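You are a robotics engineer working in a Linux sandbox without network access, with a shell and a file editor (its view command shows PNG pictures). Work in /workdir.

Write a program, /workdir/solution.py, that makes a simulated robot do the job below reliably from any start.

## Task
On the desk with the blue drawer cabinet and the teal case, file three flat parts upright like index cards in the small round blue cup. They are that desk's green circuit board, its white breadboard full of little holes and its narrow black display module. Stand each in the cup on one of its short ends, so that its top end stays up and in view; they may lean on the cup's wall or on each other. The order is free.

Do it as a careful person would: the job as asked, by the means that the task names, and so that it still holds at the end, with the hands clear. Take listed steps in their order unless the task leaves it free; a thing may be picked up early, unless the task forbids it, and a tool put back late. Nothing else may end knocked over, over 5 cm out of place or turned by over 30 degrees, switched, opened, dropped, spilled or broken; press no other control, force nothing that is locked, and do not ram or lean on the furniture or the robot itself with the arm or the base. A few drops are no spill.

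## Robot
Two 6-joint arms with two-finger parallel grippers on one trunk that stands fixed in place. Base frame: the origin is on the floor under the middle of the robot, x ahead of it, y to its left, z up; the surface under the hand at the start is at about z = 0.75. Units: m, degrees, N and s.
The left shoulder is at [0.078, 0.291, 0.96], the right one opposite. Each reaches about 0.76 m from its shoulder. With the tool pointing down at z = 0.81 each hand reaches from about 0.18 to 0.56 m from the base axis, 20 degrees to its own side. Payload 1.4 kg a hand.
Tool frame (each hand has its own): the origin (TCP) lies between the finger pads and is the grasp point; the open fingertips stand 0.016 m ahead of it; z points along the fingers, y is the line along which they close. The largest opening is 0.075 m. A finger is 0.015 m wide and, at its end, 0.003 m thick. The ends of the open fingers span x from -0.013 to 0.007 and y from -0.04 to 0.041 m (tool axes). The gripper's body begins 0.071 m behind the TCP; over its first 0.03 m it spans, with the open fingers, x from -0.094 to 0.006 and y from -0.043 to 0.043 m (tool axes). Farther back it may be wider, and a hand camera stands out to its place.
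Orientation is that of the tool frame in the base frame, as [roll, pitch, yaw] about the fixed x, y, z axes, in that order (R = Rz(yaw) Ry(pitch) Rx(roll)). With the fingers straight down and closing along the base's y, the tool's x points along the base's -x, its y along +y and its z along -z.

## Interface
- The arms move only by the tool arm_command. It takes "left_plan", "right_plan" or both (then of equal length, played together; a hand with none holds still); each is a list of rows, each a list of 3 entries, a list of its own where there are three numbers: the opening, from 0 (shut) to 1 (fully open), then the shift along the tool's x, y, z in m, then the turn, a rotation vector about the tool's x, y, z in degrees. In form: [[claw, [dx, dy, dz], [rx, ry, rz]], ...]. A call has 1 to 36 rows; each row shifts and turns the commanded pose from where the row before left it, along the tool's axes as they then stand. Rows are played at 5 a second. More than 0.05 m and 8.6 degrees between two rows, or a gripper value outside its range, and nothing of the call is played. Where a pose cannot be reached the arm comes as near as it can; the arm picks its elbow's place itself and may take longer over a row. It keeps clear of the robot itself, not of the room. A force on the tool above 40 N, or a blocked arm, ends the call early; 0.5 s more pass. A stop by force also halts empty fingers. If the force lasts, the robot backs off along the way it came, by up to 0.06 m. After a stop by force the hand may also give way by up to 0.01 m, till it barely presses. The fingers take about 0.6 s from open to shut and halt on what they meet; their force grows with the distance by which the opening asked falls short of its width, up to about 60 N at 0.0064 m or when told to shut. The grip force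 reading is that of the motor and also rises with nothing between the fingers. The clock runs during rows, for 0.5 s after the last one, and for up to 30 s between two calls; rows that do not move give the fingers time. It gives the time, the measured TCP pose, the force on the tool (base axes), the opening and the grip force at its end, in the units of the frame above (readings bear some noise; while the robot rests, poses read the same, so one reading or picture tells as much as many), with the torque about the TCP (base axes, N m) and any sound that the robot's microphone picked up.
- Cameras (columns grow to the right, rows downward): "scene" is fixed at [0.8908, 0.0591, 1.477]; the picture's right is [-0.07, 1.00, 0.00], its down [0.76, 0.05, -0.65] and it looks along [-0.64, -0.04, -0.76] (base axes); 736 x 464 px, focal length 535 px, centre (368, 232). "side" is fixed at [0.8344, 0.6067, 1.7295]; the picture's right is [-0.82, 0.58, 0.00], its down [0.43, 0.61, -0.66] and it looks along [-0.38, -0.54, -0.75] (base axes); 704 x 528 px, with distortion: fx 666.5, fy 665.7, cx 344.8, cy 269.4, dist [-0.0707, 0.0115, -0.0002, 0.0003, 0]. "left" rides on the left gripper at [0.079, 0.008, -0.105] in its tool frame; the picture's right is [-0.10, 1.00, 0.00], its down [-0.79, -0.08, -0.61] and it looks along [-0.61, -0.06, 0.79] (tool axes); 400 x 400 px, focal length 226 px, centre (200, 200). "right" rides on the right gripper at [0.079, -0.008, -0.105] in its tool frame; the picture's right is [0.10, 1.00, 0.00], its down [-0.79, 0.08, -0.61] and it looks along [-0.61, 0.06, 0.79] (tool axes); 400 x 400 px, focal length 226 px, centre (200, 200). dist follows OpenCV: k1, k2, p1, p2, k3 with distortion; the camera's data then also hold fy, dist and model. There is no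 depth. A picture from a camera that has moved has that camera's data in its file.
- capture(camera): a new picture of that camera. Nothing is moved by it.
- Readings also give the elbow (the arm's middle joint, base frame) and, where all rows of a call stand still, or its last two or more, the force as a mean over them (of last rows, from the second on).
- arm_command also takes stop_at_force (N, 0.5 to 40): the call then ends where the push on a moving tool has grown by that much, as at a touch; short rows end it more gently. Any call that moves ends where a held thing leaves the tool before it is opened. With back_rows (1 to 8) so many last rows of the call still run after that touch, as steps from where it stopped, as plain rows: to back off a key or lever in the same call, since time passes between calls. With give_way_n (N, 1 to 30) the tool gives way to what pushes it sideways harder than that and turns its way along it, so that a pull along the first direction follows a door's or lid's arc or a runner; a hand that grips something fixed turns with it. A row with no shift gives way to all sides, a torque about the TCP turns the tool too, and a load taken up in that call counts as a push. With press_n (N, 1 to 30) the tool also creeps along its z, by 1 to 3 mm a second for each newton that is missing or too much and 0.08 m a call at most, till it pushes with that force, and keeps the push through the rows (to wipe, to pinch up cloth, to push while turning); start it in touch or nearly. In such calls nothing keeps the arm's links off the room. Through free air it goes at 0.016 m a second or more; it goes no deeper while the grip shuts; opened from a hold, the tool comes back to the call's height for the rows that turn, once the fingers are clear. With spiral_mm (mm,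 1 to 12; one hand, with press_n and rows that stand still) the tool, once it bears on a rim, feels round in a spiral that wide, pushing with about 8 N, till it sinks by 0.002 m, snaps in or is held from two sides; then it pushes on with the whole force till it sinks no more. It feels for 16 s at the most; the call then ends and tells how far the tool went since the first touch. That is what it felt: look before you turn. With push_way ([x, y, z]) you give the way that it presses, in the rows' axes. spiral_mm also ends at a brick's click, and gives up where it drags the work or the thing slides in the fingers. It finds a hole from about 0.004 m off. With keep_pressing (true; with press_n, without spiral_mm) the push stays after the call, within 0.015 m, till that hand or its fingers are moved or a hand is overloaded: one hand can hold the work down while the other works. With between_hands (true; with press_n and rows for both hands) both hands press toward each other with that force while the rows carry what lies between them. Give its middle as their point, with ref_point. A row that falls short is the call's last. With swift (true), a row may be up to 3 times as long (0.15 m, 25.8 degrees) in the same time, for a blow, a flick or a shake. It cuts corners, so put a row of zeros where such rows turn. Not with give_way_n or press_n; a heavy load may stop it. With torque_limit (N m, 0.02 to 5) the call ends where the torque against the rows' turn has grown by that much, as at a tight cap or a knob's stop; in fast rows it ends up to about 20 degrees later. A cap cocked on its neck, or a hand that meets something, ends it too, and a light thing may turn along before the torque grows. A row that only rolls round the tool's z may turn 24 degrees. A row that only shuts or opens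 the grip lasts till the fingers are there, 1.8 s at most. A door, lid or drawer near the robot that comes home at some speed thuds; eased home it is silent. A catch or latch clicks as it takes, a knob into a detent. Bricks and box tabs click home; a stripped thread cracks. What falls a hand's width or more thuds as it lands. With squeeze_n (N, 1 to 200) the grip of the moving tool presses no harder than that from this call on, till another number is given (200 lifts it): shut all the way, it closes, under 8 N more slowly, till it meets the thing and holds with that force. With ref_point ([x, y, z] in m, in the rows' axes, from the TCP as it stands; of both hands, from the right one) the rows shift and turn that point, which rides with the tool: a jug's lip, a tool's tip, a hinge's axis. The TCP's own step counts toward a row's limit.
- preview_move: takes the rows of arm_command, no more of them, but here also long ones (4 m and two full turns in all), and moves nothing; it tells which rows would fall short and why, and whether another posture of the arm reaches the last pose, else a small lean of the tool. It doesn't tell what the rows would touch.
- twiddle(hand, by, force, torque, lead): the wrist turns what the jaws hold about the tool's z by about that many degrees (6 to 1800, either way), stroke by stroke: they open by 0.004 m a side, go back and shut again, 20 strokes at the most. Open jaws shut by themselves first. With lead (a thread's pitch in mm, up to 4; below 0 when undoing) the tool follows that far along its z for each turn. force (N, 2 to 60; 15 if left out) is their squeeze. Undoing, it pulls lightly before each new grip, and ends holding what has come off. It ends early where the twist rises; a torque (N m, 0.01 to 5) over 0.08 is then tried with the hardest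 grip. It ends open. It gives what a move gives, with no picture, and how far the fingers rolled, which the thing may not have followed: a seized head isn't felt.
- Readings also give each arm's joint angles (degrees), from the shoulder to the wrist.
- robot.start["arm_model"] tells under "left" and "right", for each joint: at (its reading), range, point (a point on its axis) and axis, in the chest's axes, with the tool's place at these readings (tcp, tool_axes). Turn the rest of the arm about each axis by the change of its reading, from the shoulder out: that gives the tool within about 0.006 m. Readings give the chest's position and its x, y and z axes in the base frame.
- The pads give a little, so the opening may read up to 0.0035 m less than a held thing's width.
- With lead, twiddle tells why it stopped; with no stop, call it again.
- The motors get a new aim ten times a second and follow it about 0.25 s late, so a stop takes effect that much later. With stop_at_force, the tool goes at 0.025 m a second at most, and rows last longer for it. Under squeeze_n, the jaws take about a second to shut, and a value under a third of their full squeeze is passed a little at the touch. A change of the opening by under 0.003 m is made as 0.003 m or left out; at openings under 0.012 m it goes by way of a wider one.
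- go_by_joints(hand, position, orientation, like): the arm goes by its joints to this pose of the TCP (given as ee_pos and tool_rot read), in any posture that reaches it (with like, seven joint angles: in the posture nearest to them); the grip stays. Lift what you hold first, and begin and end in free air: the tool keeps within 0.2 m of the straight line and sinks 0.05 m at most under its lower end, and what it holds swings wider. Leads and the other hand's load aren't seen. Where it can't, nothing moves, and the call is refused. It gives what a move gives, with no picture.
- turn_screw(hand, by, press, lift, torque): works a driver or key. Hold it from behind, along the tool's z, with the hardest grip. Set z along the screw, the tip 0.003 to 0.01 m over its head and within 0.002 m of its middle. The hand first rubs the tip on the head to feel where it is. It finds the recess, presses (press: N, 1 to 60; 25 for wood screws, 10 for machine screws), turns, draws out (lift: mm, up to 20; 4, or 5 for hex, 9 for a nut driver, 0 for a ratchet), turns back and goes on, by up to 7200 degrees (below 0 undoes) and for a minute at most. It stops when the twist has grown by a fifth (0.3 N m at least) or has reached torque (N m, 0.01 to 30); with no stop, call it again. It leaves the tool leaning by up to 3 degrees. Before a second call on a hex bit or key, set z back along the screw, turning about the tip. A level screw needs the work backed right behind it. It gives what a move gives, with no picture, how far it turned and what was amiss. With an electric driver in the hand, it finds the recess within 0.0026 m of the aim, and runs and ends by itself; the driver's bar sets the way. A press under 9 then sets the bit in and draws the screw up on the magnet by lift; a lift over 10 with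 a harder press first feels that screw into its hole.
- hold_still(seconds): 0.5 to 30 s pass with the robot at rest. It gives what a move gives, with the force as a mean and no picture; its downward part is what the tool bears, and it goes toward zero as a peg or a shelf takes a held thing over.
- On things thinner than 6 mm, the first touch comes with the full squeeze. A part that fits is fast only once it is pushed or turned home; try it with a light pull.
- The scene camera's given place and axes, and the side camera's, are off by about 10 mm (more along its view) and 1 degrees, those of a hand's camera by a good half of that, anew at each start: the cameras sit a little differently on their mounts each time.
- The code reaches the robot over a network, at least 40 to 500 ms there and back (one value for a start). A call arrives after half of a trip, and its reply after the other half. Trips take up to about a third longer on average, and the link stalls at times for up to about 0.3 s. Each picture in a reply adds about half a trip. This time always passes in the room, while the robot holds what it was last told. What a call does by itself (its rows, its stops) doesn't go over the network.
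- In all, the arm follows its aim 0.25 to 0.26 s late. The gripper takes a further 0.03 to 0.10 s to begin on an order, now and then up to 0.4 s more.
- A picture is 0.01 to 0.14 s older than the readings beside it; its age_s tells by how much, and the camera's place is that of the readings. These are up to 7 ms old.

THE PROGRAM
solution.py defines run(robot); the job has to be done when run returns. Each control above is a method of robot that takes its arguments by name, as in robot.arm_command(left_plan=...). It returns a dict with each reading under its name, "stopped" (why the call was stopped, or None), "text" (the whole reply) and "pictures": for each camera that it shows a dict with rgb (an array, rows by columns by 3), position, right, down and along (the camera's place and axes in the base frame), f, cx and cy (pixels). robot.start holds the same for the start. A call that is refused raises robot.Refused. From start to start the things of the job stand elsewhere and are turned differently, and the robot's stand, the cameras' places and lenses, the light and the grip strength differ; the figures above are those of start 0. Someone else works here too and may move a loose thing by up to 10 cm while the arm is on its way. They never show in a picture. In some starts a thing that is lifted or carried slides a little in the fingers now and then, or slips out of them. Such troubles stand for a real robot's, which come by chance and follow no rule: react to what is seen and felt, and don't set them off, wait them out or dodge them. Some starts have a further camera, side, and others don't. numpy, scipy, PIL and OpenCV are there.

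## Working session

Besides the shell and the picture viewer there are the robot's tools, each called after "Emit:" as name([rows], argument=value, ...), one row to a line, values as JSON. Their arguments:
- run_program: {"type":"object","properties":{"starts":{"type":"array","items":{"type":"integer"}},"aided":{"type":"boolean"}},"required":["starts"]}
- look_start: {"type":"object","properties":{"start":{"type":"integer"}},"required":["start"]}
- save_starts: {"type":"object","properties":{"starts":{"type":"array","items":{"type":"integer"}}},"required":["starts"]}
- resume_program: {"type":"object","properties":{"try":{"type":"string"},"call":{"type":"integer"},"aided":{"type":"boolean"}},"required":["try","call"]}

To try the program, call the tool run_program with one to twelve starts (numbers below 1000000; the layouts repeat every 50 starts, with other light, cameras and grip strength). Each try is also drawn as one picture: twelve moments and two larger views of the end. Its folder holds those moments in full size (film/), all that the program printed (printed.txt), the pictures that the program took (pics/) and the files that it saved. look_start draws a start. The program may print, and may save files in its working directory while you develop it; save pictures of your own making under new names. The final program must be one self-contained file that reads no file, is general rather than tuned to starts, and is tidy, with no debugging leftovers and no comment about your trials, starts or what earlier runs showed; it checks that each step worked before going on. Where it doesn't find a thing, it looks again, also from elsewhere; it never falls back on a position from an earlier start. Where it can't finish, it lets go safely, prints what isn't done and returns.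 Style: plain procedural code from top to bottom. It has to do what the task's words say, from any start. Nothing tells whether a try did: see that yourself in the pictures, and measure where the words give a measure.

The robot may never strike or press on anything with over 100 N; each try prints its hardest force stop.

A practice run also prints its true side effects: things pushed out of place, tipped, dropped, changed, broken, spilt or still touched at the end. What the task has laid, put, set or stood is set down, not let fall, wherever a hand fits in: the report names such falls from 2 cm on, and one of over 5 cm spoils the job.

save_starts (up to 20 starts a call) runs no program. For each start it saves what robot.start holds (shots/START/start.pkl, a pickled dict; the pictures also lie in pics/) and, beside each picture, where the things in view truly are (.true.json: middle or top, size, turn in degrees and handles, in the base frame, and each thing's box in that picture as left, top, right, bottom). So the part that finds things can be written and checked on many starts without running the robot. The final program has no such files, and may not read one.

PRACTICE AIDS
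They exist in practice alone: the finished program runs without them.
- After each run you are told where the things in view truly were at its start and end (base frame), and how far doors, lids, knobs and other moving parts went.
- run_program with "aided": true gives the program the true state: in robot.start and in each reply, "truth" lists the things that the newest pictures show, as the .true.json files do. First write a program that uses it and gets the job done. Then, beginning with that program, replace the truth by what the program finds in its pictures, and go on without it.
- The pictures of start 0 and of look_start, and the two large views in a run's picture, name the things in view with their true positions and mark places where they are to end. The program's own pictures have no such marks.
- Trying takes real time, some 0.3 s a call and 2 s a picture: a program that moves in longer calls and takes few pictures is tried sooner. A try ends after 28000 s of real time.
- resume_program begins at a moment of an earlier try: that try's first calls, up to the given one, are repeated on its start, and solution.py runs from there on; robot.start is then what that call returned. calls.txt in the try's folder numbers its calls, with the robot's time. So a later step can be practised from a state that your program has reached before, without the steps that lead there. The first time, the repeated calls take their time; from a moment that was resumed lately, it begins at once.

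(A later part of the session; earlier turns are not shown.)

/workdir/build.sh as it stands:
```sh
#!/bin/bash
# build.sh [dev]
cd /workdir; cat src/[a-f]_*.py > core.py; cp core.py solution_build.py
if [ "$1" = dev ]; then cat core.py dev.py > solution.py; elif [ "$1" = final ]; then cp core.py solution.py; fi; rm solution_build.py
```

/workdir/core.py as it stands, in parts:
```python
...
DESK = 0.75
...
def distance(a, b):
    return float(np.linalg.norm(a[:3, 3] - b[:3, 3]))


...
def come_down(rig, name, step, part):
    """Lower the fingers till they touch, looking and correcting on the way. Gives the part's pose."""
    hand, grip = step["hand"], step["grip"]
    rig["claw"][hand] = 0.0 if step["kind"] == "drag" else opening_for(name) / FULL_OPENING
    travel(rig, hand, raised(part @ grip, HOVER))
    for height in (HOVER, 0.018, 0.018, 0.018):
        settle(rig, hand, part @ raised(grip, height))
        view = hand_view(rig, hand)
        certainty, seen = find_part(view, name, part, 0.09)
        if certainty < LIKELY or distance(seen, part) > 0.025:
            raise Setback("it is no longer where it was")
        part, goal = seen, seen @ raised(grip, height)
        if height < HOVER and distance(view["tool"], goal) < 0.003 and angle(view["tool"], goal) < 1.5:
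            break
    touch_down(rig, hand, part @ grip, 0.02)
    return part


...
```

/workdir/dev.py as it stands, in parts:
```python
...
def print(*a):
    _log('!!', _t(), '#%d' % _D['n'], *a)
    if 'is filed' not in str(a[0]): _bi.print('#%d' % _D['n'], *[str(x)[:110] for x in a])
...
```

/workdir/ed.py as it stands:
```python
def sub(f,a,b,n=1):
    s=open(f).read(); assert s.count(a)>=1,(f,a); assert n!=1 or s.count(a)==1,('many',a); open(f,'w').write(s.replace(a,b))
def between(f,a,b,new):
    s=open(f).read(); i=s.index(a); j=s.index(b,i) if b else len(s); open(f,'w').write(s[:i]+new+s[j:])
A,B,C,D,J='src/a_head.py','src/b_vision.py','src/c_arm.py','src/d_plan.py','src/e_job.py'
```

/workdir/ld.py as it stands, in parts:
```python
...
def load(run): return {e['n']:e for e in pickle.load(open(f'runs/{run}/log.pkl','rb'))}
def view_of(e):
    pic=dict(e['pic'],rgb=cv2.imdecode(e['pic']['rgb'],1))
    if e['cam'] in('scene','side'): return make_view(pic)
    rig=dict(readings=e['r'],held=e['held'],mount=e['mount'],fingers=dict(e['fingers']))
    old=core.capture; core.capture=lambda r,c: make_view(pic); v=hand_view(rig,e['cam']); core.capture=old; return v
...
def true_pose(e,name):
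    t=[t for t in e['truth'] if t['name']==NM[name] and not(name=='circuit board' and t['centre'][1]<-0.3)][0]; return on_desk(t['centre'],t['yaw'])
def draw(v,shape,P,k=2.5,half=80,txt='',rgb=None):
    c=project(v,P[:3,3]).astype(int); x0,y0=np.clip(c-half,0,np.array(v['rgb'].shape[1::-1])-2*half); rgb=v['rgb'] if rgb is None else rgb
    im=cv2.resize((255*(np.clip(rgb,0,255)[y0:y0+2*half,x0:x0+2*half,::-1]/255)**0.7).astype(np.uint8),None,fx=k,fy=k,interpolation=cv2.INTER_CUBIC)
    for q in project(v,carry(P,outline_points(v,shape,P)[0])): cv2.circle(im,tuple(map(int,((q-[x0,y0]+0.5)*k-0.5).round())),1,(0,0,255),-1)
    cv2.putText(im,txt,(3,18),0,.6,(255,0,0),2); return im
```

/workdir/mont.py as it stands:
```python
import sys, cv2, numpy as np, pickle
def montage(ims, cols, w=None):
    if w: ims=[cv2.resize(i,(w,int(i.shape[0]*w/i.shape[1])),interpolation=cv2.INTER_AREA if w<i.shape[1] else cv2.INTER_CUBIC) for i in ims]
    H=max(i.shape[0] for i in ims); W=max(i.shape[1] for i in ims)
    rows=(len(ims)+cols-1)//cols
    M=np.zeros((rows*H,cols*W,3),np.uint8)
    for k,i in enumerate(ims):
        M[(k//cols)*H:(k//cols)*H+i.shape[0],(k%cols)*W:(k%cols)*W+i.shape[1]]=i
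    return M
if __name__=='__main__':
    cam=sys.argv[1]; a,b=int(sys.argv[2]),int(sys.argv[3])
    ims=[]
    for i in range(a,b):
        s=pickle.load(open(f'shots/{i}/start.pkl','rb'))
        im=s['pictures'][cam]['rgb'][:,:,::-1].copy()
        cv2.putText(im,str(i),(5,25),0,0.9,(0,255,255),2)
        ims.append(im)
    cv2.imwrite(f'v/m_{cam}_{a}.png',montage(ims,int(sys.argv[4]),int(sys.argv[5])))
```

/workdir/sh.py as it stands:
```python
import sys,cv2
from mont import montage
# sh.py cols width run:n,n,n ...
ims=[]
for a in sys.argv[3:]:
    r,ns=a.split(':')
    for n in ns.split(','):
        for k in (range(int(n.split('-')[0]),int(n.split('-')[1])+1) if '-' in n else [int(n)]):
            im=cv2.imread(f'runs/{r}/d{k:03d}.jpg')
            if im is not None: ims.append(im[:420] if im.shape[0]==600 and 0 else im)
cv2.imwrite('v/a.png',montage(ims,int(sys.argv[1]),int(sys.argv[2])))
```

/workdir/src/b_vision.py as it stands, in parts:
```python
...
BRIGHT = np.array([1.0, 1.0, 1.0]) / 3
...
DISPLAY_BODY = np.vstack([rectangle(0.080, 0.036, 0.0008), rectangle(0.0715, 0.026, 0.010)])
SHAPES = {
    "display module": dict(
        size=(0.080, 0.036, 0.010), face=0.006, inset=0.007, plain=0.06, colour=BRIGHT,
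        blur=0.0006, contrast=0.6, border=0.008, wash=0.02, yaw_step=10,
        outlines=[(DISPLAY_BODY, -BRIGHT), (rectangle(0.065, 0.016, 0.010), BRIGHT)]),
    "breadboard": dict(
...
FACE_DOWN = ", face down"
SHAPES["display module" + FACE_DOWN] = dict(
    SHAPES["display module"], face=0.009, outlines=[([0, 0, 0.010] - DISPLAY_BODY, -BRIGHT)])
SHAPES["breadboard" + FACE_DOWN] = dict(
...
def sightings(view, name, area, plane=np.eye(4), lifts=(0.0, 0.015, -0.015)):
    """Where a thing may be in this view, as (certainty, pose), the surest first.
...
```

View /workdir/v/a.png

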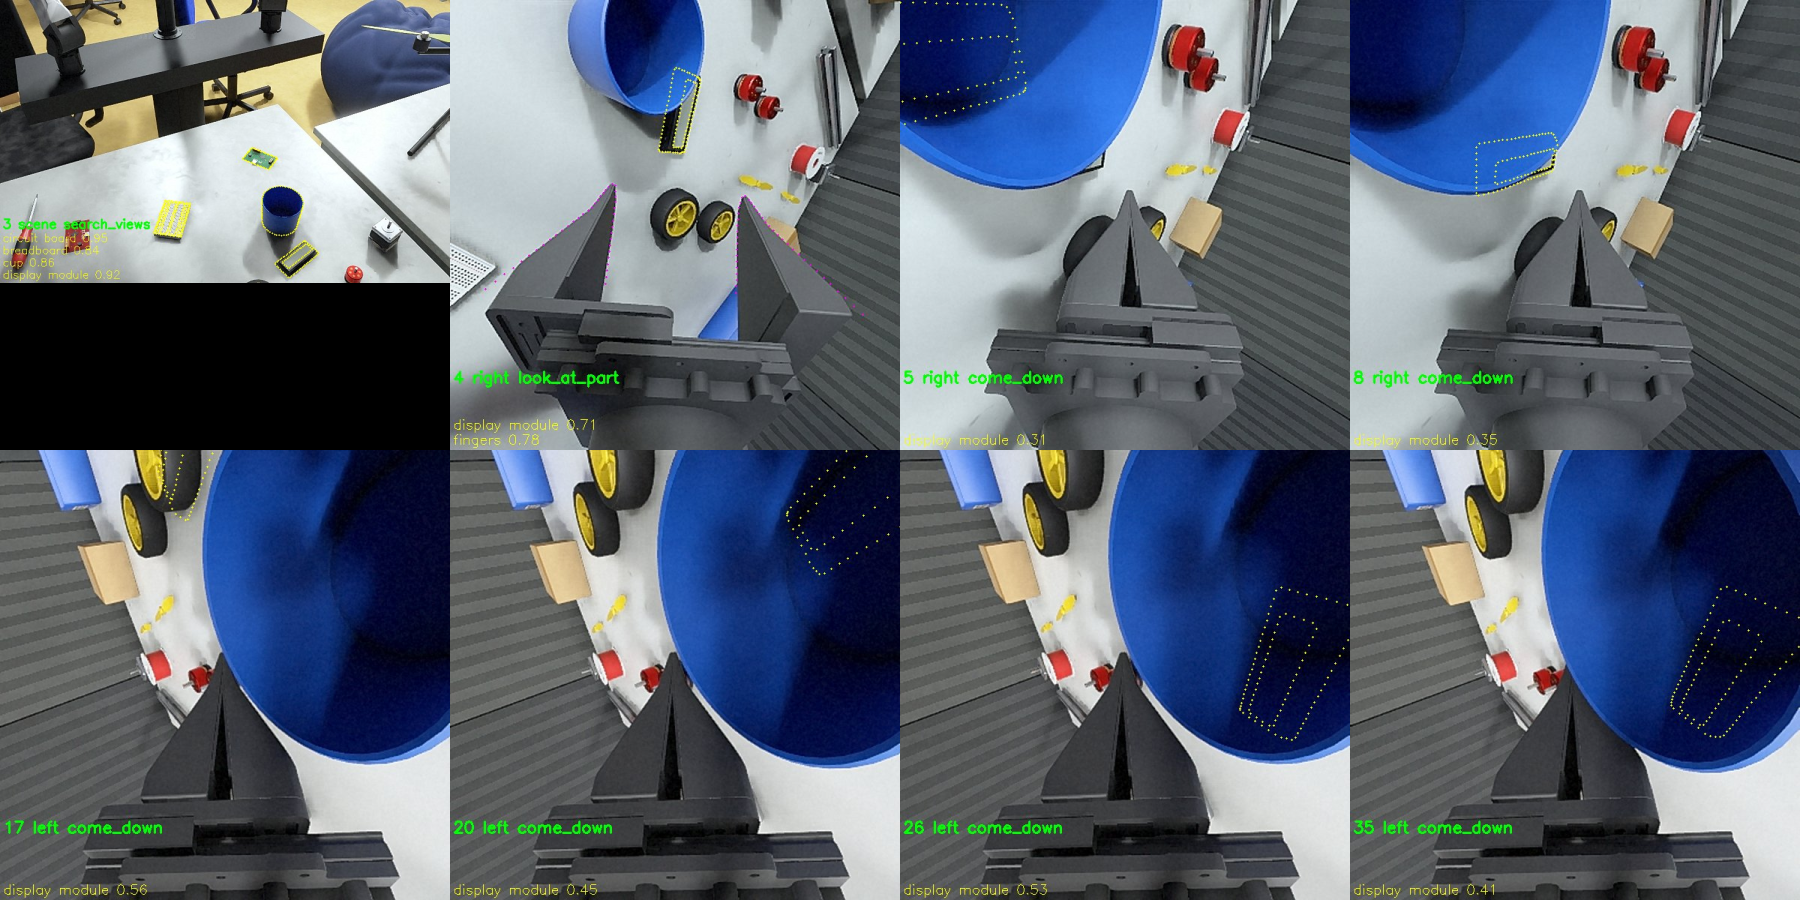

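```bash
cd /workdir; sed -n '/#34 display/,/#62/p' runs/013_start10/log.txt | cut -c1-150 | head -70; for a in 3:5 5:15 11:55 20:71; do grep -B3 "#${a#*:} .*no longer" runs/013_start${a%:*}/log.txt | cut -c1-150; done; python3 sh.py 4 450 013_start10:37,39,40,45,50 013_start5:15 013_start11:55 013_start20:71
```

```text
!! [310.2] #34 display module: the right arm was stopped: stopped in row 18 (right hand): the held thing left the tool; the commanded pose is now the 
[311.9]    fingers 0.0216 moved [ 0.3 -1.9 -0.8]
[314.3]    #35 cup [683.5  44.8 745.8] axis [-0.2  2.3] sup 1.00 TRUE [0.681, 0.046, 0.78] yaw -141.0 tilt 0
[314.3] INCUP False
[352.7] survey #38 display module right [566. -18.] 33 TRUE [0.434, -0.091, 0.781] yaw -30.0 tilt 0
STEP move right 2.9 q [29. 66. 53. 33.  2.  4.] lean 28 to [435. -70.]
[365.6]    #39 find 0.27 [ 2.  -0.6  2.4][-0.   1.4 -0.3] sup 0.53
      shows_back display module True
[365.6]    #39 find BACK 0.59 [ 10.   -0.4 -10.4][-0.6  0.3 -0.4] sup 0.72
      shows_back display module, face down True
[373.3]    #40 find BACK 0.64 [-15.2  -4.3  19.4][-0.1  5.   0.8] sup 0.75
!! [373.3] #40 display module: it is no longer where it was
[416.1] survey #43 display module right [575. -14.] 33 TRUE [0.434, -0.091, 0.781] yaw -30.0 tilt 0
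STEP drag right 4.1 q [35. 61. 66. 28. -2. 85.] lean 25 to [549.   2.]
[428.6]    #44 find 0.23 [-2.2  0.9  1.6][-0.9 -0.5 -0.6] sup 0.48
      shows_back display module True
[428.6]    #44 find BACK 0.54 [-2.4  0.7 -6.1][-0.8  0.1 -0.5] sup 0.71
      shows_back display module, face down True
[432.6]    #45 find BACK 0.27 [ 31.5   8.6 -11.5][  0.2  -0.1 -89.3] sup 0.56
!! [432.6] #45 display module: it is no longer where it was
[435.7]    fingers 0.012 moved [-0.3  0.5  0.2]
[476.1] survey #48 display module right [572. -14.] 33 TRUE [0.434, -0.091, 0.781] yaw -30.0 tilt 0
STEP move right 3.3 q [29. 63. 63. 16.  3.  4.] lean 38 to [435. -70.]
[489.5]    #49 find 0.29 [-4.4 -0.9  2.5][-1.2  1.1 -0.2] sup 0.52
      shows_back display module True
[489.5]    #49 find BACK 0.67 [  3.6  -0.7 -10.5][-0.3 -0.3 -0.4] sup 0.79
      shows_back display module, face down True
[493.7]    #50 find BACK 0.58 [-17.6  -5.1  17.1][-0.4  2.1 -0.1] sup 0.67
!! [493.7] #50 display module: it is no longer where it was
[535.3] survey #53 display module right [576. -13.] 33 TRUE [0.434, -0.091, 0.781] yaw -30.0 tilt 0
STEP drag right 4.1 q [ 23.  61.  65.  29.   2. -85.] lean 25 to [550.   2.]
[547.5]    #54 find 0.33 [-6.6  0.4 -0.8][-0.6  1.8 -0.5] sup 0.57
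      shows_back display module True
[547.5]    #54 find BACK 0.81 [-6.9  0.5 -8. ][-0.1  1.  -0.4] sup 0.95
      shows_back display module, face down True
[555.9]    #55 find BACK 0.89 [2.7 0.7 4.8][0.1 1.4 0.2] sup 1.00
[558.4]    #56 find BACK 0.91 [ 0.3 -1.2  0.1][-0.1  0.1 -0.1] sup 1.00
[562.1]    touch off [4.6 0.9 3.4] [-1.3 -0.1  0.3] F [-0.7, 1.0, 2.2]
[569.2]    fingers 0.012 moved [ 0.3 -0.2  1. ]
[608.2] survey #59 display module right [538.  -4.] 32 TRUE [0.538, -0.001, 0.755] yaw -149.0 tilt 180
STEP move right 2.8 q [32. 61. 64. 28.  0.  0.] lean 28 to [435. -70.]
[620.2]    #60 find 0.25 [-1.5  0.6  0.9][-0.5 -0.2 -0.5] sup 0.52
      shows_back display module True
[620.2]    #60 find BACK 0.62 [ 5.2  0.8 -9.8][-0.6  0.4 -0.4] sup 0.74
      shows_back display module, face down True
[627.6]    #61 find BACK 0.39 [0.3 0.7 8.1][-0.7  1.2 -0.1] sup 0.67
[632.0]    #62 find BACK 0.52 [-8.6 -4.9  6.6][0.6 4.  1.2] sup 0.66
STEP file right 0.0 q [  4.  39. 108.  38.  13. -68.] lean 14 to 
[ 42.1]    #4 find 0.84 [-10.6   2.4  -5.3][-1.2  3.  -3.6] sup 1.00
[ 46.1]    #5 find 0.64 [58.3 46.2  3.5][-1.7  0.5 -1.5] sup 1.00
!! [ 46.1] #5 display module: it is no longer where it was
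STEP file right 0.0 q [ 54.  50.  86.  39. -13. 106.] lean 14 to 
[161.7]    #14 find 0.88 [2.5 7.9 0.2][-2.1 -1.5 -0.8] sup 1.00
[169.2]    #15 find 0.63 [-27.9 -52.7   4.1][-1.1  0.  -0.3] sup 0.97
!! [169.2] #15 display module: it is no longer where it was
STEP move right 2.0 q [32. 62. 60. 39. 21. 47.] lean 28 to [ 410. -170.]
[433.6]    #54 find 0.58 [12.9 -2.5  3.9][-0.5 -0.1  2.3] sup 0.80
[442.3]    #55 find 0.46 [-41.4 -87.2   1.3][-2.2  0.6 89. ] sup 0.71
!! [442.3] #55 circuit board: it is no longer where it was
STEP move right 2.1 q [41. 54. 77. 22. -4. -7.] lean 28 to [385. -20.]
[893.0]    #70 find 0.60 [1.1 4.1 5.3][ 0.3 -1.1 -0.4] sup 0.79
[899.6]    #71 find 0.29 [-41.3 -28.7 -16.5][  0.1   0.7 -88.9] sup 0.51
!! [899.6] #71 circuit board: it is no longer where it was
```

View /workdir/v/a.png

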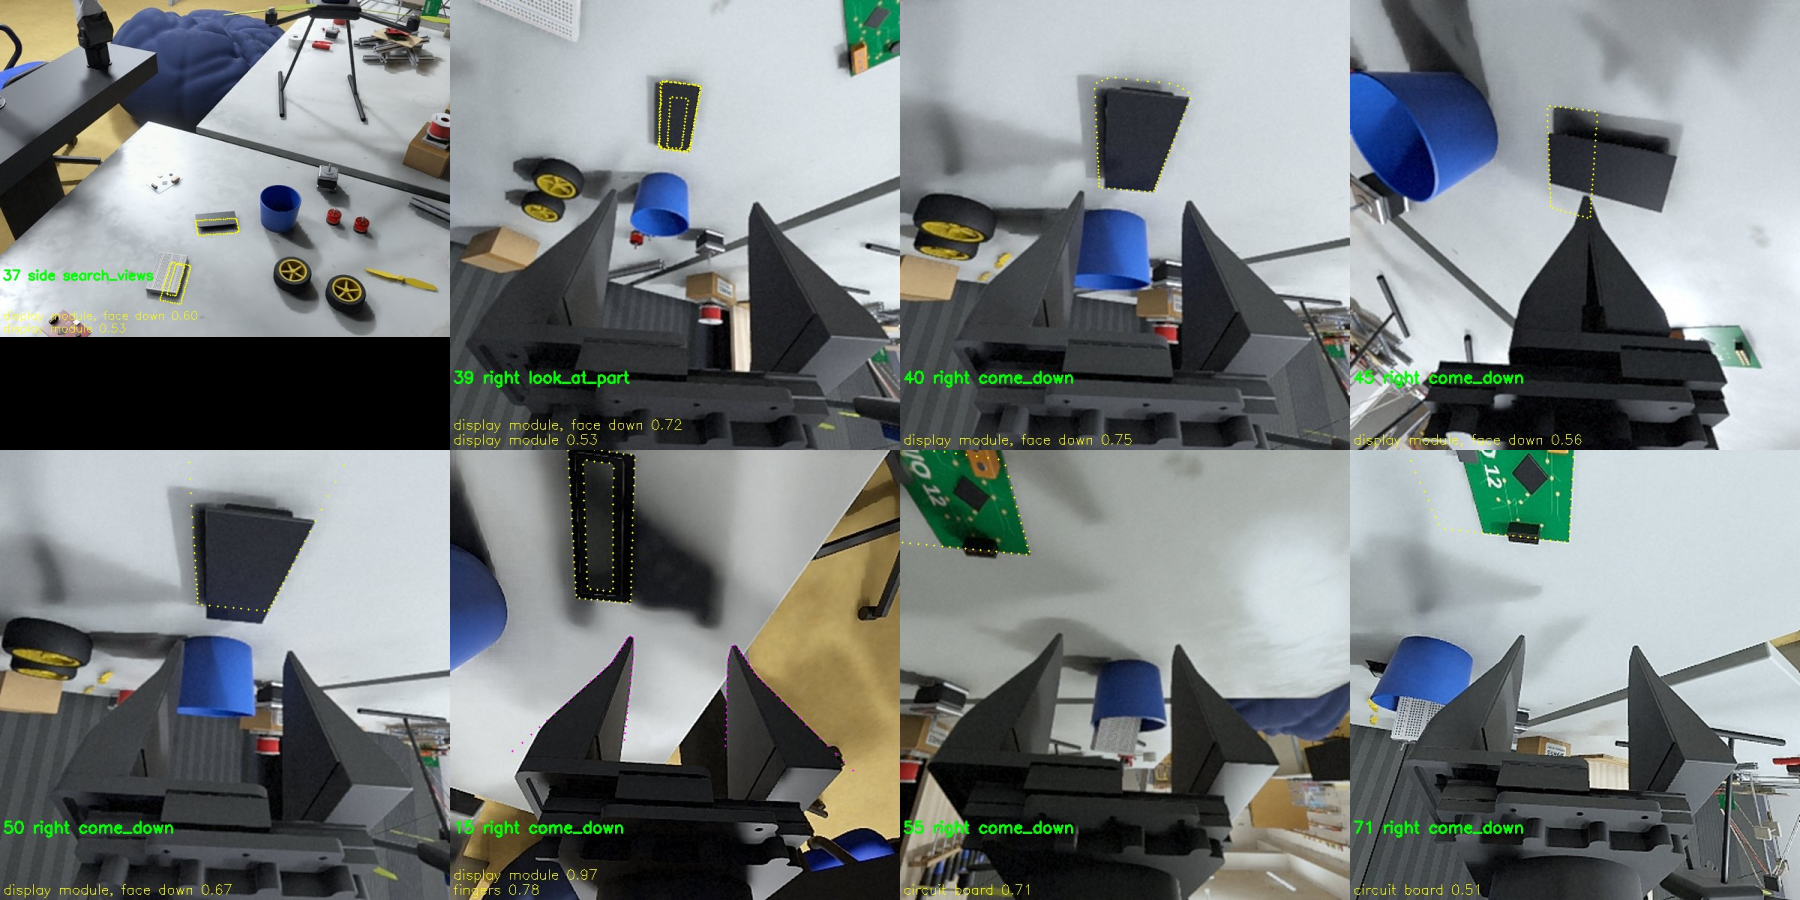

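```bash
cd /workdir; cat > t10.py <<'E'
from ld import *
from mont import montage
K='display module'+FACE_DOWN
base=dict(SHAPES[K])
A=load('013_start10'); B=load('011_start0')
cases=[(A,n,(0.572,-0.014)) for n in (36,37,38,39,40,44,45,49,50,54,55)]+[(A,n,(0.538,-0.001)) for n in (57,58,60,61,62)]+[(B,n,None) for n in (42,43,44,51,52,53,54)]
views=[(view_of(L[n]),n,np.array(c) if c else true_pose(L[n],'display module')[:2,3]) for L,n,c in cases]
import sys
variants=dict(base={},c1=dict(contrast=1.0),c15=dict(contrast=1.5),c1f=dict(contrast=1.0,faintest=0.25),c1fw=dict(contrast=1.0,faintest=0.25,wash=0.04),c15fw=dict(contrast=1.5,faintest=0.3,wash=0.04,border=0.006))
for k,v in variants.items():
    SHAPES[K]=dict(base,**v); o=[]; ims=[]
    for view,n,c in views:
        f=sightings(view,K,(c,(0.12,0.12)))
        good=[(s,p) for s,p in f if np.linalg.norm(p[:2,3]-c)<0.035]; bad=[s for s,p in f if np.linalg.norm(p[:2,3]-c)>=0.035]
        o.append('%d:%2.0f/%2.0f z%.0f'%(n,100*(good[0][0] if good else 0),100*max(bad or [0]),1000*(good[0][1][2,3]-DESK) if good else 99))
        if good: ims.append(draw(view,SHAPES[K],good[0][1],k=1.5,txt=str(n)))
    print(k,*o); cv2.imwrite(f'v/b_{k}.png',montage(ims,8,240))
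E
OMP_NUM_THREADS=1 python3 t10.py
```

```text
base 36:36/23 z21 37:32/19 z18 38:82/23 z-15 39:59/21 z-10 40:60/23 z8 44:53/24 z-6 45:36/36 z26 49:65/23 z-11 50:61/27 z5 54:80/18 z-8 55:87/17 z-3 57:34/28 z20 58:32/23 z-14 60:62/19 z-10 61:56/25 z8 62:55/22 z5 42:50/16 z-2 43:80/28 z-8 44:88/22 z-1 51:69/28 z-3 52:71/50 z2 53:66/29 z2 54:47/26 z3
c1 36:33/22 z21 37:30/17 z5 38:78/18 z-15 39:57/18 z-10 40:57/19 z8 44:51/22 z-6 45:34/32 z26 49:63/20 z-11 50:58/25 z5 54:77/15 z-8 55:83/14 z-3 57:31/25 z20 58:30/21 z-14 60:59/17 z-10 61:54/10 z8 62:53/19 z5 42:46/21 z-2 43:76/26 z-8 44:84/19 z-1 51:66/26 z-3 52:67/43 z2 53:64/24 z2 54:44/23 z3
c15 36:28/21 z21 37:28/17 z18 38:72/10 z-15 39:52/17 z-10 40:53/15 z8 44:46/19 z-6 45:31/27 z26 49:58/16 z-11 50:53/21 z5 54:71/12 z-8 55:78/11 z-3 57:26/21 z20 58:28/19 z-14 60:55/16 z-10 61:49/ 8 z8 62:49/16 z5 42:40/18 z-2 43:69/24 z-8 44:79/17 z-1 51:61/23 z-3 52:62/37 z2 53:60/28 z2 54:41/21 z3
c1f 36:33/16 z21 37:22/16 z18 38:78/10 z-15 39:57/16 z-10 40:57/ 1 z8 44:51/22 z-6 45:34/12 z26 49:63/17 z-11 50:58/ 4 z5 54:77/ 7 z-8 55:83/ 7 z-3 57:30/18 z20 58:20/14 z-14 60:59/14 z-10 61:54/ 0 z8 62:53/11 z5 42:46/14 z-2 43:76/23 z-8 44:84/16 z-1 51:66/25 z-3 52:67/38 z2 53:64/24 z2 54:44/14 z3
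c1fw 36:38/14 z-12 37:26/18 z5 38:79/ 7 z-15 39:57/16 z-10 40:59/ 1 z8 44:52/23 z-6 45:36/13 z26 49:63/17 z-11 50:59/ 2 z5 54:78/ 8 z-8 55:85/ 7 z-3 57:34/16 z20 58:24/14 z-14 60:60/13 z-10 61:55/ 1 z8 62:54/12 z5 42:49/16 z-2 43:77/26 z-8 44:85/21 z-1 51:68/28 z-3 52:69/47 z2 53:65/40 z2 54:45/11 z3
c15fw 36:29/12 z21 37:15/15 z5 38:73/ 2 z-15 39:52/13 z-10 40:53/ 1 z8 44:47/20 z-6 45:31/11 z26 49:58/14 z-11 50:53/ 6 z5 54:70/ 5 z-8 55:79/ 5 z-3 57:26/18 z20 58: 8/12 z-14 60:55/13 z-10 61:50/ 1 z8 62:50/ 8 z5 42:39/13 z-2 43:68/22 z-8 44:79/20 z-1 51:62/25 z-3 52:61/35 z2 53:50/30 z2 54:40/10 z3
```

View /workdir/v/b_c1fw.png

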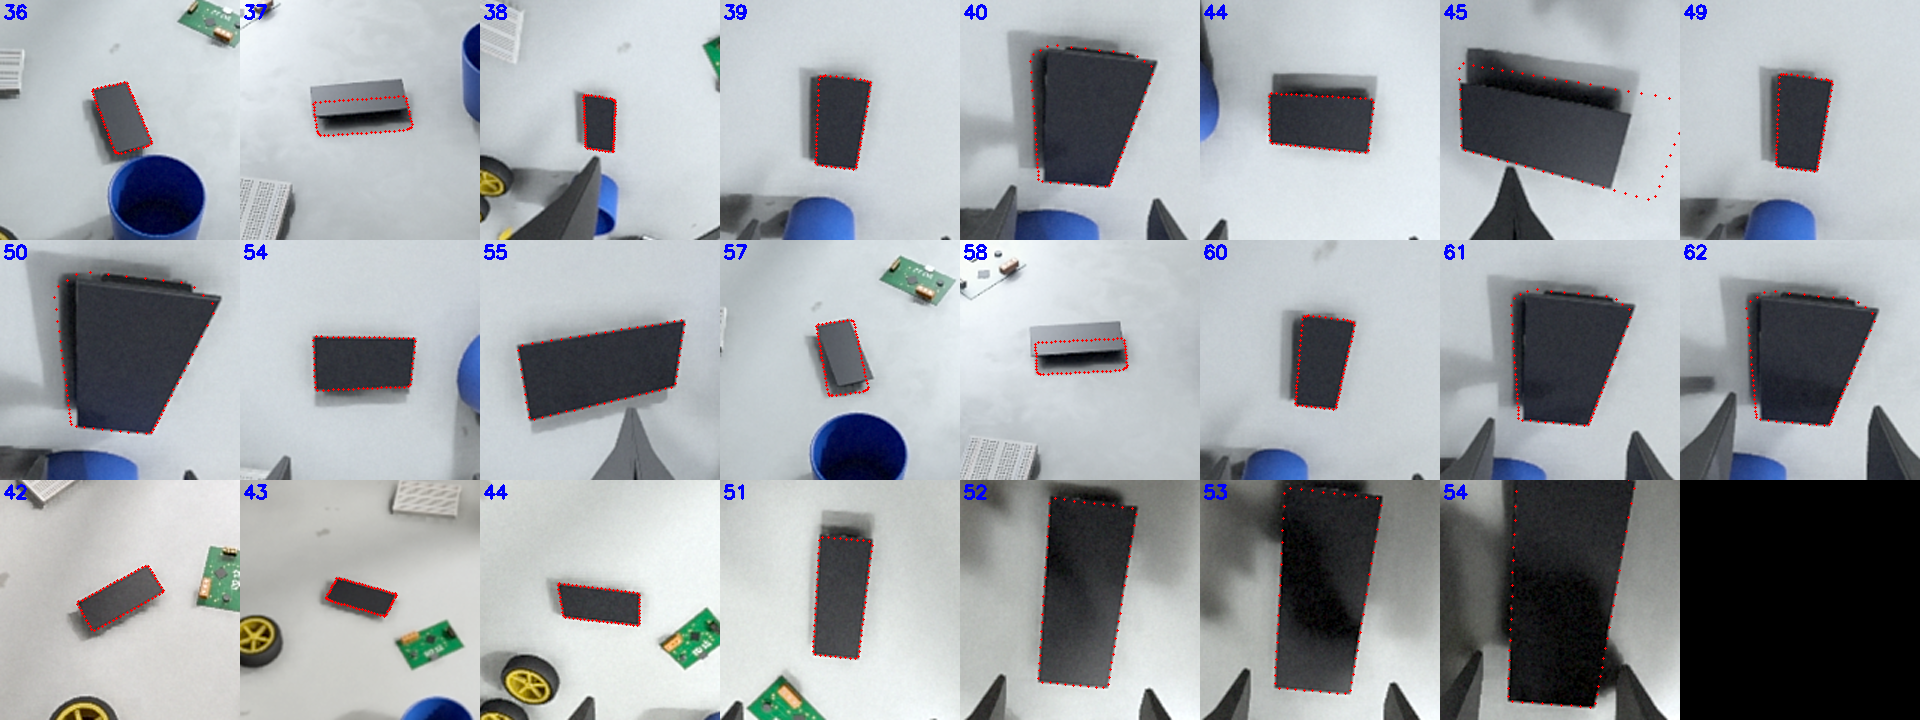

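```bash
cd /workdir; cat > p2.py <<'E'
from ed import *
sub(B,'''SHAPES["display module"], face=0.009, outlines=[([0, 0, 0.010] - DISPLAY_BODY, -BRIGHT)])''','''SHAPES["display module"], face=0.009, contrast=1.0, wash=0.04, faintest=0.2,
    outlines=[([0, 0, 0.010] - DISPLAY_BODY, -BRIGHT)])''')
sub(J,'distance(seen, part) > 0.025:','distance(seen, part) > 0.032:')
E
python3 p2.py; ./build.sh dev
```

```text
(no output)
```

Emit:
run_program(starts=[23,29,32,33,35,4,6,7,8,9], aided=true)

```text
start 23: the program ran to its end; ended at 543 s after 318 calls; force stops 0; side effects: none; picture: runs/014_start23/film.png
truly, at the start (base frame, m): breadboard middle [0.658, -0.093, 0.754], turned 99.0 degrees; spare cup top [0.419, 0.083, 0.754], turned -56.0 degrees; controller board middle [0.519, 0.001, 0.755], turned 28.0 degrees; display module middle [0.594, 0.074, 0.755], turned 162.0 degrees; sorting cup middle [0.419, 0.083, 0.78], turned -56.0 degrees; quadcopter propeller middle [0.318, 0.424, 1.052], turned to 0.0 degrees (shut 0.0, open 360.0); stepper motor middle [0.564, 0.253, 0.779], turned -124.0 degrees; drone motor middle [0.666, 0.208, 0.767], turned -127.0 degrees; drone motor middle [0.704, 0.247, 0.767], turned -138.0 degrees; battery pack middle [0.259, 0.628, 1.048], turned -115.0 degrees
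truly, at the end (base frame, m): breadboard middle [0.429, 0.091, 0.796], turned -135.0 degrees; spare cup top [0.419, 0.083, 0.754], turned -56.0 degrees; controller board middle [0.421, 0.083, 0.789], turned -135.0 degrees; display module middle [0.435, 0.099, 0.794], turned 45.0 degrees; quadcopter propeller middle [0.318, 0.424, 1.052], turned to 0.0 degrees (shut 0.0, open 360.0); quadcopter propeller middle [0.028, 0.559, 1.052], turned to 0.0 degrees (shut 0.0, open 360.0); battery pack middle [0.259, 0.628, 1.048], turned -115.0 degrees; sorting cup middle [0.419, 0.083, 0.78], turned -56.0 degrees; quadcopter middle [0.24, 0.636, 0.898], turned -115.0 degrees; quadcopter arming switch middle [0.198, 0.656, 1.048], turned to -0.0 degrees (shut 0.0, open 50.0)
truly, parts that move: quadcopter propeller turns from 0 (shut) to 360 (open) degrees: 0 at the start, 0 to 0 on the way, 0 at the end; quadcopter propeller turns from 0 (shut) to 360 (open) degrees: 0 at the start, 0 to 0 on the way, 0 at the end; quadcopter propeller turns from 0 (shut) to 360 (open) degrees: 0 at the start, 0 to 0 on the way, 0 at the end; quadcopter arming switch turns from 0 (shut) to 50 (open) degrees: -0 at the start, -0 to -0 on the way, -0 at the end
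#2 display module: things lie elsewhere than on the map
#73 t 543  d:dL d:mL d:f b:d b:f c:m c:f cpu 58 {'right': 0.72, 'left': 0.69}

start 29: the program ran to its end; ended at 935 s after 486 calls; force stops 0; side effects: none; picture: runs/014_start29/film.png
truly, at the start (base frame, m): breadboard middle [0.598, -0.062, 0.754], turned 131.0 degrees; spare cup top [0.455, 0.101, 0.754], turned 38.0 degrees; controller board middle [0.521, 0.018, 0.755], turned 126.0 degrees; display module middle [0.641, 0.062, 0.755], turned -105.0 degrees; quadcopter propeller middle [0.318, 0.424, 1.052], turned to 0.0 degrees (shut 0.0, open 360.0); sorting cup middle [0.455, 0.101, 0.78], turned 38.0 degrees; stepper motor middle [0.584, 0.233, 0.779], turned -124.0 degrees; drone motor middle [0.687, 0.187, 0.767], turned -127.0 degrees; quadcopter middle [0.24, 0.636, 0.898], turned -115.0 degrees; drone motor middle [0.725, 0.227, 0.767], turned -138.0 degrees
truly, at the end (base frame, m): breadboard middle [0.463, 0.112, 0.796], turned 48.0 degrees; spare cup top [0.455, 0.103, 0.754], turned 38.0 degrees; controller board middle [0.456, 0.103, 0.789], turned -132.0 degrees; display module middle [0.469, 0.119, 0.794], turned 48.0 degrees; quadcopter propeller middle [0.318, 0.424, 1.052], turned to 0.0 degrees (shut 0.0, open 360.0); quadcopter propeller middle [0.028, 0.559, 1.052], turned to 0.0 degrees (shut 0.0, open 360.0); battery pack middle [0.259, 0.628, 1.048], turned -115.0 degrees
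truly, parts that move: quadcopter propeller turns from 0 (shut) to 360 (open) degrees: 0 at the start, 0 to 0 on the way, 0 at the end; quadcopter propeller turns from 0 (shut) to 360 (open) degrees: 0 at the start, 0 to 0 on the way, 0 at the end; quadcopter propeller turns from 0 (shut) to 360 (open) degrees: 0 at the start, 0 to 0 on the way, 0 at the end
#2 display module: things lie elsewhere than on the map
#34 display module: the fingers didn't come down beside it
#53 display module: the right arm was stopped: stopped in row 5 (right hand): the held thing left the tool; the co
#58 display module: it is no longer where it was
#83 breadboard: the right arm was stopped: stopped in row 6 (right hand): the held thing left the tool; the comman
#114 t 934  d:d d:d d:d d:d d:m d:d d:m d:f d:m(back) d:d(back) d:f(back) b:f b:d b:f c:f cpu 119 {'right': 0.8, 'left': 0.52}

start 32: the program ran to its end; ended at 500 s after 294 calls; force stops 0; side effects: none; picture: runs/014_start32/film.png
truly, at the start (base frame, m): breadboard middle [0.466, -0.112, 0.754], turned 77.0 degrees; spare cup top [0.54, 0.094, 0.754], turned 26.0 degrees; controller board middle [0.625, -0.011, 0.755], turned 6.0 degrees; display module middle [0.57, -0.093, 0.755], turned 46.0 degrees; quadcopter propeller middle [0.475, 0.325, 1.052], turned to 0.0 degrees (shut 0.0, open 360.0); sorting cup middle [0.54, 0.094, 0.78], turned 26.0 degrees; controller board middle [0.41, -0.384, 0.755], turned 170.0 degrees; screwdriver middle [0.356, -0.467, 0.761], turned 164.0 degrees
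truly, at the end (base frame, m): breadboard middle [0.549, 0.104, 0.796], turned -140.0 degrees; spare cup top [0.541, 0.095, 0.754], turned 26.0 degrees; controller board middle [0.542, 0.095, 0.789], turned -140.0 degrees; display module middle [0.559, 0.108, 0.794], turned -140.0 degrees; quadcopter propeller middle [0.475, 0.325, 1.052], turned to 0.0 degrees (shut 0.0, open 360.0)
truly, parts that move: quadcopter propeller turns from 0 (shut) to 360 (open) degrees: 0 at the start, 0 to 0 on the way, 0 at the end; quadcopter propeller turns from 0 (shut) to 360 (open) degrees: 0 at the start, 0 to 0 on the way, 0 at the end; quadcopter propeller turns from 0 (shut) to 360 (open) degrees: 0 at the start, 0 to 0 on the way, 0 at the end
#39 circuit board: the fingers didn't come down beside it
#45 circuit board: the fingers didn't come down beside it
#69 t 500  d:m d:f b:f c:m c:m c:d c:m c:f cpu 37 {'right': 0.74, 'left': 0.61}

start 33: the program ran to its end; ended at 864 s after 464 calls; force stops 0; side effects: none; picture: runs/014_start33/film.png
truly, at the start (base frame, m): breadboard middle [0.561, -0.197, 0.754], turned -155.0 degrees; spare cup top [0.517, 0.048, 0.754], turned 113.0 degrees; controller board middle [0.625, 0.002, 0.755], turned 136.0 degrees; display module middle [0.656, -0.078, 0.755], turned 177.0 degrees; controller board middle [0.51, -0.384, 0.755], turned 170.0 degrees; sorting cup middle [0.517, 0.048, 0.78], turned 113.0 degrees; screwdriver middle [0.456, -0.467, 0.761], turned 164.0 degrees; servo middle [0.448, -0.542, 0.764], turned 176.0 degrees; quadcopter propeller middle [0.575, 0.325, 1.052], turned to 0.0 degrees (shut 0.0, open 360.0); wire reel middle [0.519, -0.565, 0.768], turned 166.0 degrees
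truly, at the end (base frame, m): breadboard middle [0.528, 0.054, 0.796], turned 38.0 degrees; spare cup top [0.517, 0.048, 0.754], turned 113.0 degrees; controller board middle [0.518, 0.048, 0.789], turned 39.0 degrees; display module middle [0.535, 0.061, 0.794], turned 38.0 degrees; quadcopter propeller middle [0.575, 0.325, 1.052], turned to 0.0 degrees (shut 0.0, open 360.0)
truly, parts that move: quadcopter propeller turns from 0 (shut) to 360 (open) degrees: 0 at the start, 0 to 0 on the way, 0 at the end
#2 display module: things lie elsewhere than on the map
#7 display module: it is out of reach
#10 display module: it is out of reach
#20 display module: it is out of reach
#69 circuit board: it is out of reach
#73 circuit board: it is out of reach
#77 circuit board: it is out of reach
#81 circuit board: it is out of reach
#86 circuit board: it is out of reach
#90 circuit board: it is out of reach
#109 t 864  d:m d:m d:d d:m d:m d:f b:m b:f c:d c:f c:f c:f c:m c:f c:m c:d c:f cpu 78 {'right': 0.78, 'left': 0.63}

start 35: the program ran to its end; ended at 612 s after 327 calls; force stops 0; side effects: none; picture: runs/014_start35/film.png
truly, at the start (base frame, m): breadboard middle [0.601, -0.167, 0.754], turned -95.0 degrees; spare cup top [0.426, 0.088, 0.754], turned 131.0 degrees; controller board middle [0.525, -0.033, 0.755], turned 92.0 degrees; display module middle [0.619, 0.039, 0.755], turned -12.0 degrees; sorting cup middle [0.426, 0.088, 0.78], turned 131.0 degrees; quadcopter propeller middle [0.318, 0.424, 1.052], turned to 0.0 degrees (shut 0.0, open 360.0); stepper motor middle [0.563, 0.255, 0.779], turned -124.0 degrees; drone motor middle [0.665, 0.209, 0.767], turned -127.0 degrees
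truly, at the end (base frame, m): breadboard middle [0.435, 0.099, 0.796], turned 46.0 degrees; spare cup top [0.427, 0.088, 0.754], turned 131.0 degrees; controller board middle [0.428, 0.09, 0.789], turned -134.0 degrees; display module middle [0.442, 0.105, 0.794], turned -134.0 degrees; quadcopter propeller middle [0.318, 0.424, 1.052], turned to 0.0 degrees (shut 0.0, open 360.0); battery pack middle [0.259, 0.628, 1.048], turned -115.0 degrees; sorting cup middle [0.427, 0.088, 0.78], turned 131.0 degrees; quadcopter middle [0.24, 0.636, 0.898], turned -115.0 degrees
truly, parts that move: quadcopter propeller turns from 0 (shut) to 360 (open) degrees: 0 at the start, 0 to 0 on the way, 0 at the end
#2 display module: things lie elsewhere than on the map
#7 display module: it is no longer where it was
#31 display module: the right arm was stopped: stopped in row 4 (right hand): the held thing left the tool; the co
#72 t 612  d:d d:dL d:dL d:mL d:f d:f b:d b:f c:f cpu 57 {'right': 0.8, 'left': 0.67}

start 4: the program ran to its end; ended at 474 s after 262 calls; force stops 0; side effects: none; picture: runs/014_start4/film.png
truly, at the start (base frame, m): breadboard middle [0.388, -0.098, 0.754], turned -177.0 degrees; spare cup top [0.52, 0.146, 0.754], turned -117.0 degrees; controller board middle [0.408, 0.085, 0.755], turned -151.0 degrees; display module middle [0.606, -0.111, 0.755], turned 94.0 degrees; sorting cup middle [0.52, 0.146, 0.78], turned -117.0 degrees; quadcopter propeller middle [0.525, 0.375, 1.052], turned to 0.0 degrees (shut 0.0, open 360.0); controller board middle [0.46, -0.334, 0.755], turned 170.0 degrees; screwdriver middle [0.406, -0.417, 0.761], turned 164.0 degrees
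truly, at the end (base frame, m): breadboard middle [0.529, 0.156, 0.795], turned -136.0 degrees; spare cup top [0.521, 0.147, 0.754], turned -116.0 degrees; controller board middle [0.52, 0.147, 0.789], turned 44.0 degrees; display module middle [0.537, 0.161, 0.794], turned -137.0 degrees; quadcopter propeller middle [0.525, 0.375, 1.052], turned to 0.0 degrees (shut 0.0, open 360.0)
truly, parts that move: quadcopter propeller turns from 0 (shut) to 360 (open) degrees: 0 at the start, 0 to 0 on the way, 0 at the end
#22 breadboard: it is no longer where it was
#29 breadboard: the right arm was stopped: stopped in row 4 (right hand): the held thing left the tool; the comman
#63 t 474  d:d d:f b:f b:f b:f c:m c:f cpu 40 {'right': 0.76, 'left': 0.58}

start 6: the program ran to its end; ended at 456 s after 264 calls; force stops 0; side effects: none; picture: runs/014_start6/film.png
truly, at the start (base frame, m): breadboard middle [0.487, -0.141, 0.754], turned 76.0 degrees; spare cup top [0.492, 0.174, 0.754], turned 88.0 degrees; controller board middle [0.599, 0.093, 0.755], turned 56.0 degrees; display module middle [0.58, -0.064, 0.755], turned 155.0 degrees; servo middle [0.398, -0.492, 0.764], turned 176.0 degrees; screwdriver middle [0.406, -0.417, 0.761], turned 164.0 degrees; quadcopter propeller middle [0.525, 0.375, 1.052], turned to 0.0 degrees (shut 0.0, open 360.0); sorting cup middle [0.492, 0.174, 0.78], turned 88.0 degrees; wire reel middle [0.469, -0.515, 0.768], turned 166.0 degrees; controller board middle [0.46, -0.334, 0.755], turned 170.0 degrees; servo middle [0.48, -0.717, 0.899], turned -121.0 degrees; ball bearing middle [0.487, -0.716, 0.826], turned -128.0 degrees; ball bearing middle [0.469, -0.749, 0.826], turned -126.0 degrees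; relay middle [0.485, -0.713, 0.767], turned -130.0 degrees; relay middle [0.466, -0.747, 0.767], turned -128.0 degrees; corner parts cabinet drawer middle [0.528, -0.785, 0.896], slid to 0.0 (shut 0.0, open 0.16)
truly, at the end (base frame, m): breadboard middle [0.499, 0.185, 0.796], turned -132.0 degrees; spare cup top [0.492, 0.175, 0.754], turned 88.0 degrees; controller board middle [0.492, 0.176, 0.789], turned -132.0 degrees; display module middle [0.506, 0.191, 0.794], turned 48.0 degrees; quadcopter propeller middle [0.525, 0.375, 1.052], turned to 0.0 degrees (shut 0.0, open 360.0); sorting cup middle [0.492, 0.175, 0.78], turned 88.0 degrees
truly, parts that move: quadcopter propeller turns from 0 (shut) to 360 (open) degrees: 0 at the start, 0 to 0 on the way, 0 at the end; corner parts cabinet drawer slides from 0 (shut) to 160 (open) mm: 0 at the start, 0 to 0 on the way, 0 at the end
#5 display module: it is no longer where it was
#60 t 455  d:m d:d d:f b:f c:d c:m c:f cpu 35 {'right': 0.72, 'left': 0.7}

start 7: the program ran to its end; ended at 598 s after 334 calls; force stops 0; side effects: none; picture: runs/014_start7/film.png
truly, at the start (base frame, m): breadboard middle [0.316, -0.19, 0.754], turned 76.0 degrees; spare cup top [0.493, 0.059, 0.754], turned 101.0 degrees; controller board middle [0.257, 0.104, 0.755], turned 13.0 degrees; display module middle [0.369, 0.021, 0.755], turned 77.0 degrees; sorting cup middle [0.493, 0.059, 0.78], turned 101.0 degrees; quadcopter propeller middle [0.475, 0.375, 1.052], turned to 0.0 degrees (shut 0.0, open 360.0); controller board middle [0.41, -0.334, 0.755], turned 170.0 degrees; stepper motor middle [0.56, 0.195, 0.779], turned -169.0 degrees; drone motor middle [0.601, 0.09, 0.767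], turned -172.0 degrees; screwdriver middle [0.356, -0.417, 0.761], turned 164.0 degrees; robot wheel middle [0.57, -0.081, 0.762], turned -156.0 degrees; drone motor middle [0.656, 0.091, 0.767], turned 176.0 degrees; servo middle [0.348, -0.492, 0.764], turned 176.0 degrees; wire reel middle [0.419, -0.515, 0.768], turned 166.0 degrees; robot wheel middle [0.664, -0.081, 0.762], turned 173.0 degrees
truly, at the end (base frame, m): breadboard middle [0.504, 0.069, 0.796], turned -138.0 degrees; spare cup top [0.495, 0.06, 0.754], turned 101.0 degrees; controller board middle [0.494, 0.063, 0.789], turned 42.0 degrees; display module middle [0.511, 0.075, 0.794], turned -138.0 degrees; quadcopter propeller middle [0.475, 0.375, 1.052], turned to 0.0 degrees (shut 0.0, open 360.0); controller board middle [0.41, -0.334, 0.755], turned 170.0 degrees
truly, parts that move: quadcopter propeller turns from 0 (shut) to 360 (open) degrees: 0 at the start, 0 to 0 on the way, 0 at the end
#27 breadboard: the cup is no longer where it was
#49 circuit board: the fingers didn't come down beside it
#54 circuit board: the fingers didn't come down beside it
#56 circuit board: something is in the hand's way
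#81 t 597  d:m d:f b:f b:f c:m c:m c:f c:m c:f cpu 45 {'right': 0.71, 'left': 0.67}

start 8: the program ran to its end; ended at 446 s after 240 calls; force stops 0; side effects: none; picture: runs/014_start8/film.png
truly, at the start (base frame, m): breadboard middle [0.326, -0.12, 0.754], turned -7.0 degrees; spare cup top [0.276, 0.171, 0.754], turned 85.0 degrees; controller board middle [0.273, 0.054, 0.755], turned -35.0 degrees; display module middle [0.4, 0.002, 0.755], turned -23.0 degrees; sorting cup middle [0.276, 0.171, 0.78], turned 85.0 degrees; robot wheel middle [0.506, -0.081, 0.762], turned -156.0 degrees; stepper motor middle [0.497, 0.195, 0.779], turned -169.0 degrees; controller board middle [0.41, -0.334, 0.755], turned 170.0 degrees; drone motor middle [0.538, 0.09, 0.767], turned -172.0 degrees; quadcopter propeller middle [0.475, 0.375, 1.052], turned to 0.0 degrees (shut 0.0, open 360.0); robot wheel middle [0.6, -0.081, 0.762], turned 173.0 degrees; drone motor middle [0.593, 0.091, 0.767], turned 176.0 degrees; screwdriver middle [0.356, -0.417, 0.761], turned 164.0 degrees; servo middle [0.348, -0.492, 0.764], turned 176.0 degrees; propeller middle [0.682, -0.002, 0.753], turned -175.0 degrees; wire reel middle [0.419, -0.515, 0.768], turned 166.0 degrees
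truly, at the end (base frame, m): breadboard middle [0.282, 0.183, 0.796], turned 66.0 degrees; spare cup top [0.276, 0.171, 0.754], turned 85.0 degrees; controller board middle [0.278, 0.172, 0.789], turned 67.0 degrees; display module middle [0.286, 0.191, 0.794], turned -114.0 degrees; quadcopter propeller middle [0.475, 0.375, 1.052], turned to 0.0 degrees (shut 0.0, open 360.0); sorting cup middle [0.276, 0.171, 0.78], turned 85.0 degrees; controller board middle [0.41, -0.334, 0.755], turned 170.0 degrees
truly, parts that move: quadcopter propeller turns from 0 (shut) to 360 (open) degrees: 0 at the start, 0 to 0 on the way, 0 at the end
#2 display module: things lie elsewhere than on the map
#27 breadboard: the cup is no longer where it was
#47 circuit board: the right arm was stopped: stopped in row 4 (right hand): the held thing left the tool; the com
#60 t 445  d:f b:f b:f c:f c:f cpu 40 {'right': 0.78, 'left': 0.49}

start 9: the program ran to its end; ended at 533 s after 288 calls; force stops 0; side effects: none; picture: runs/014_start9/film.png
truly, at the start (base frame, m): breadboard middle [0.329, -0.183, 0.754], turned 178.0 degrees; spare cup top [0.493, 0.024, 0.754], turned -159.0 degrees; controller board middle [0.358, -0.087, 0.755], turned 137.0 degrees; display module middle [0.543, -0.086, 0.755], turned 17.0 degrees; controller board middle [0.41, -0.334, 0.755], turned 170.0 degrees; screwdriver middle [0.356, -0.417, 0.761], turned 164.0 degrees; servo middle [0.348, -0.492, 0.764], turned 176.0 degrees; wire reel middle [0.419, -0.515, 0.768], turned 166.0 degrees; sorting cup middle [0.493, 0.024, 0.78], turned -159.0 degrees; robot wheel middle [0.654, -0.081, 0.762], turned -156.0 degrees; quadcopter propeller middle [0.475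, 0.375, 1.052], turned to 0.0 degrees (shut 0.0, open 360.0); robot wheel middle [0.747, -0.081, 0.762], turned 173.0 degrees
truly, at the end (base frame, m): breadboard middle [0.505, 0.031, 0.796], turned -143.0 degrees; spare cup top [0.494, 0.024, 0.754], turned -158.0 degrees; controller board middle [0.494, 0.024, 0.789], turned 37.0 degrees; display module middle [0.512, 0.038, 0.794], turned 36.0 degrees; quadcopter propeller middle [0.475, 0.375, 1.052], turned to 0.0 degrees (shut 0.0, open 360.0); controller board middle [0.41, -0.334, 0.755], turned 170.0 degrees
truly, parts that move: quadcopter propeller turns from 0 (shut) to 360 (open) degrees: 0 at the start, 0 to 0 on the way, 0 at the end
#12 display module: it is no longer where it was
#19 display module: the right arm was stopped: stopped in row 5 (right hand): the held thing left the tool; the co
#22 display module: something is in the hand's way
#43 breadboard: the right arm was stopped: stopped in row 4 (right hand): the held thing left the tool; the comman
#62 circuit board: the right arm was stopped: stopped in row 8 (right hand): the held thing left the tool; the com
#62 circuit board: it is no longer between the fingers
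#75 t 532  d:m d:f d:f d:f d:f b:f b:f c:f c:f cpu 51 {'right': 0.78, 'left': 0.68}
```

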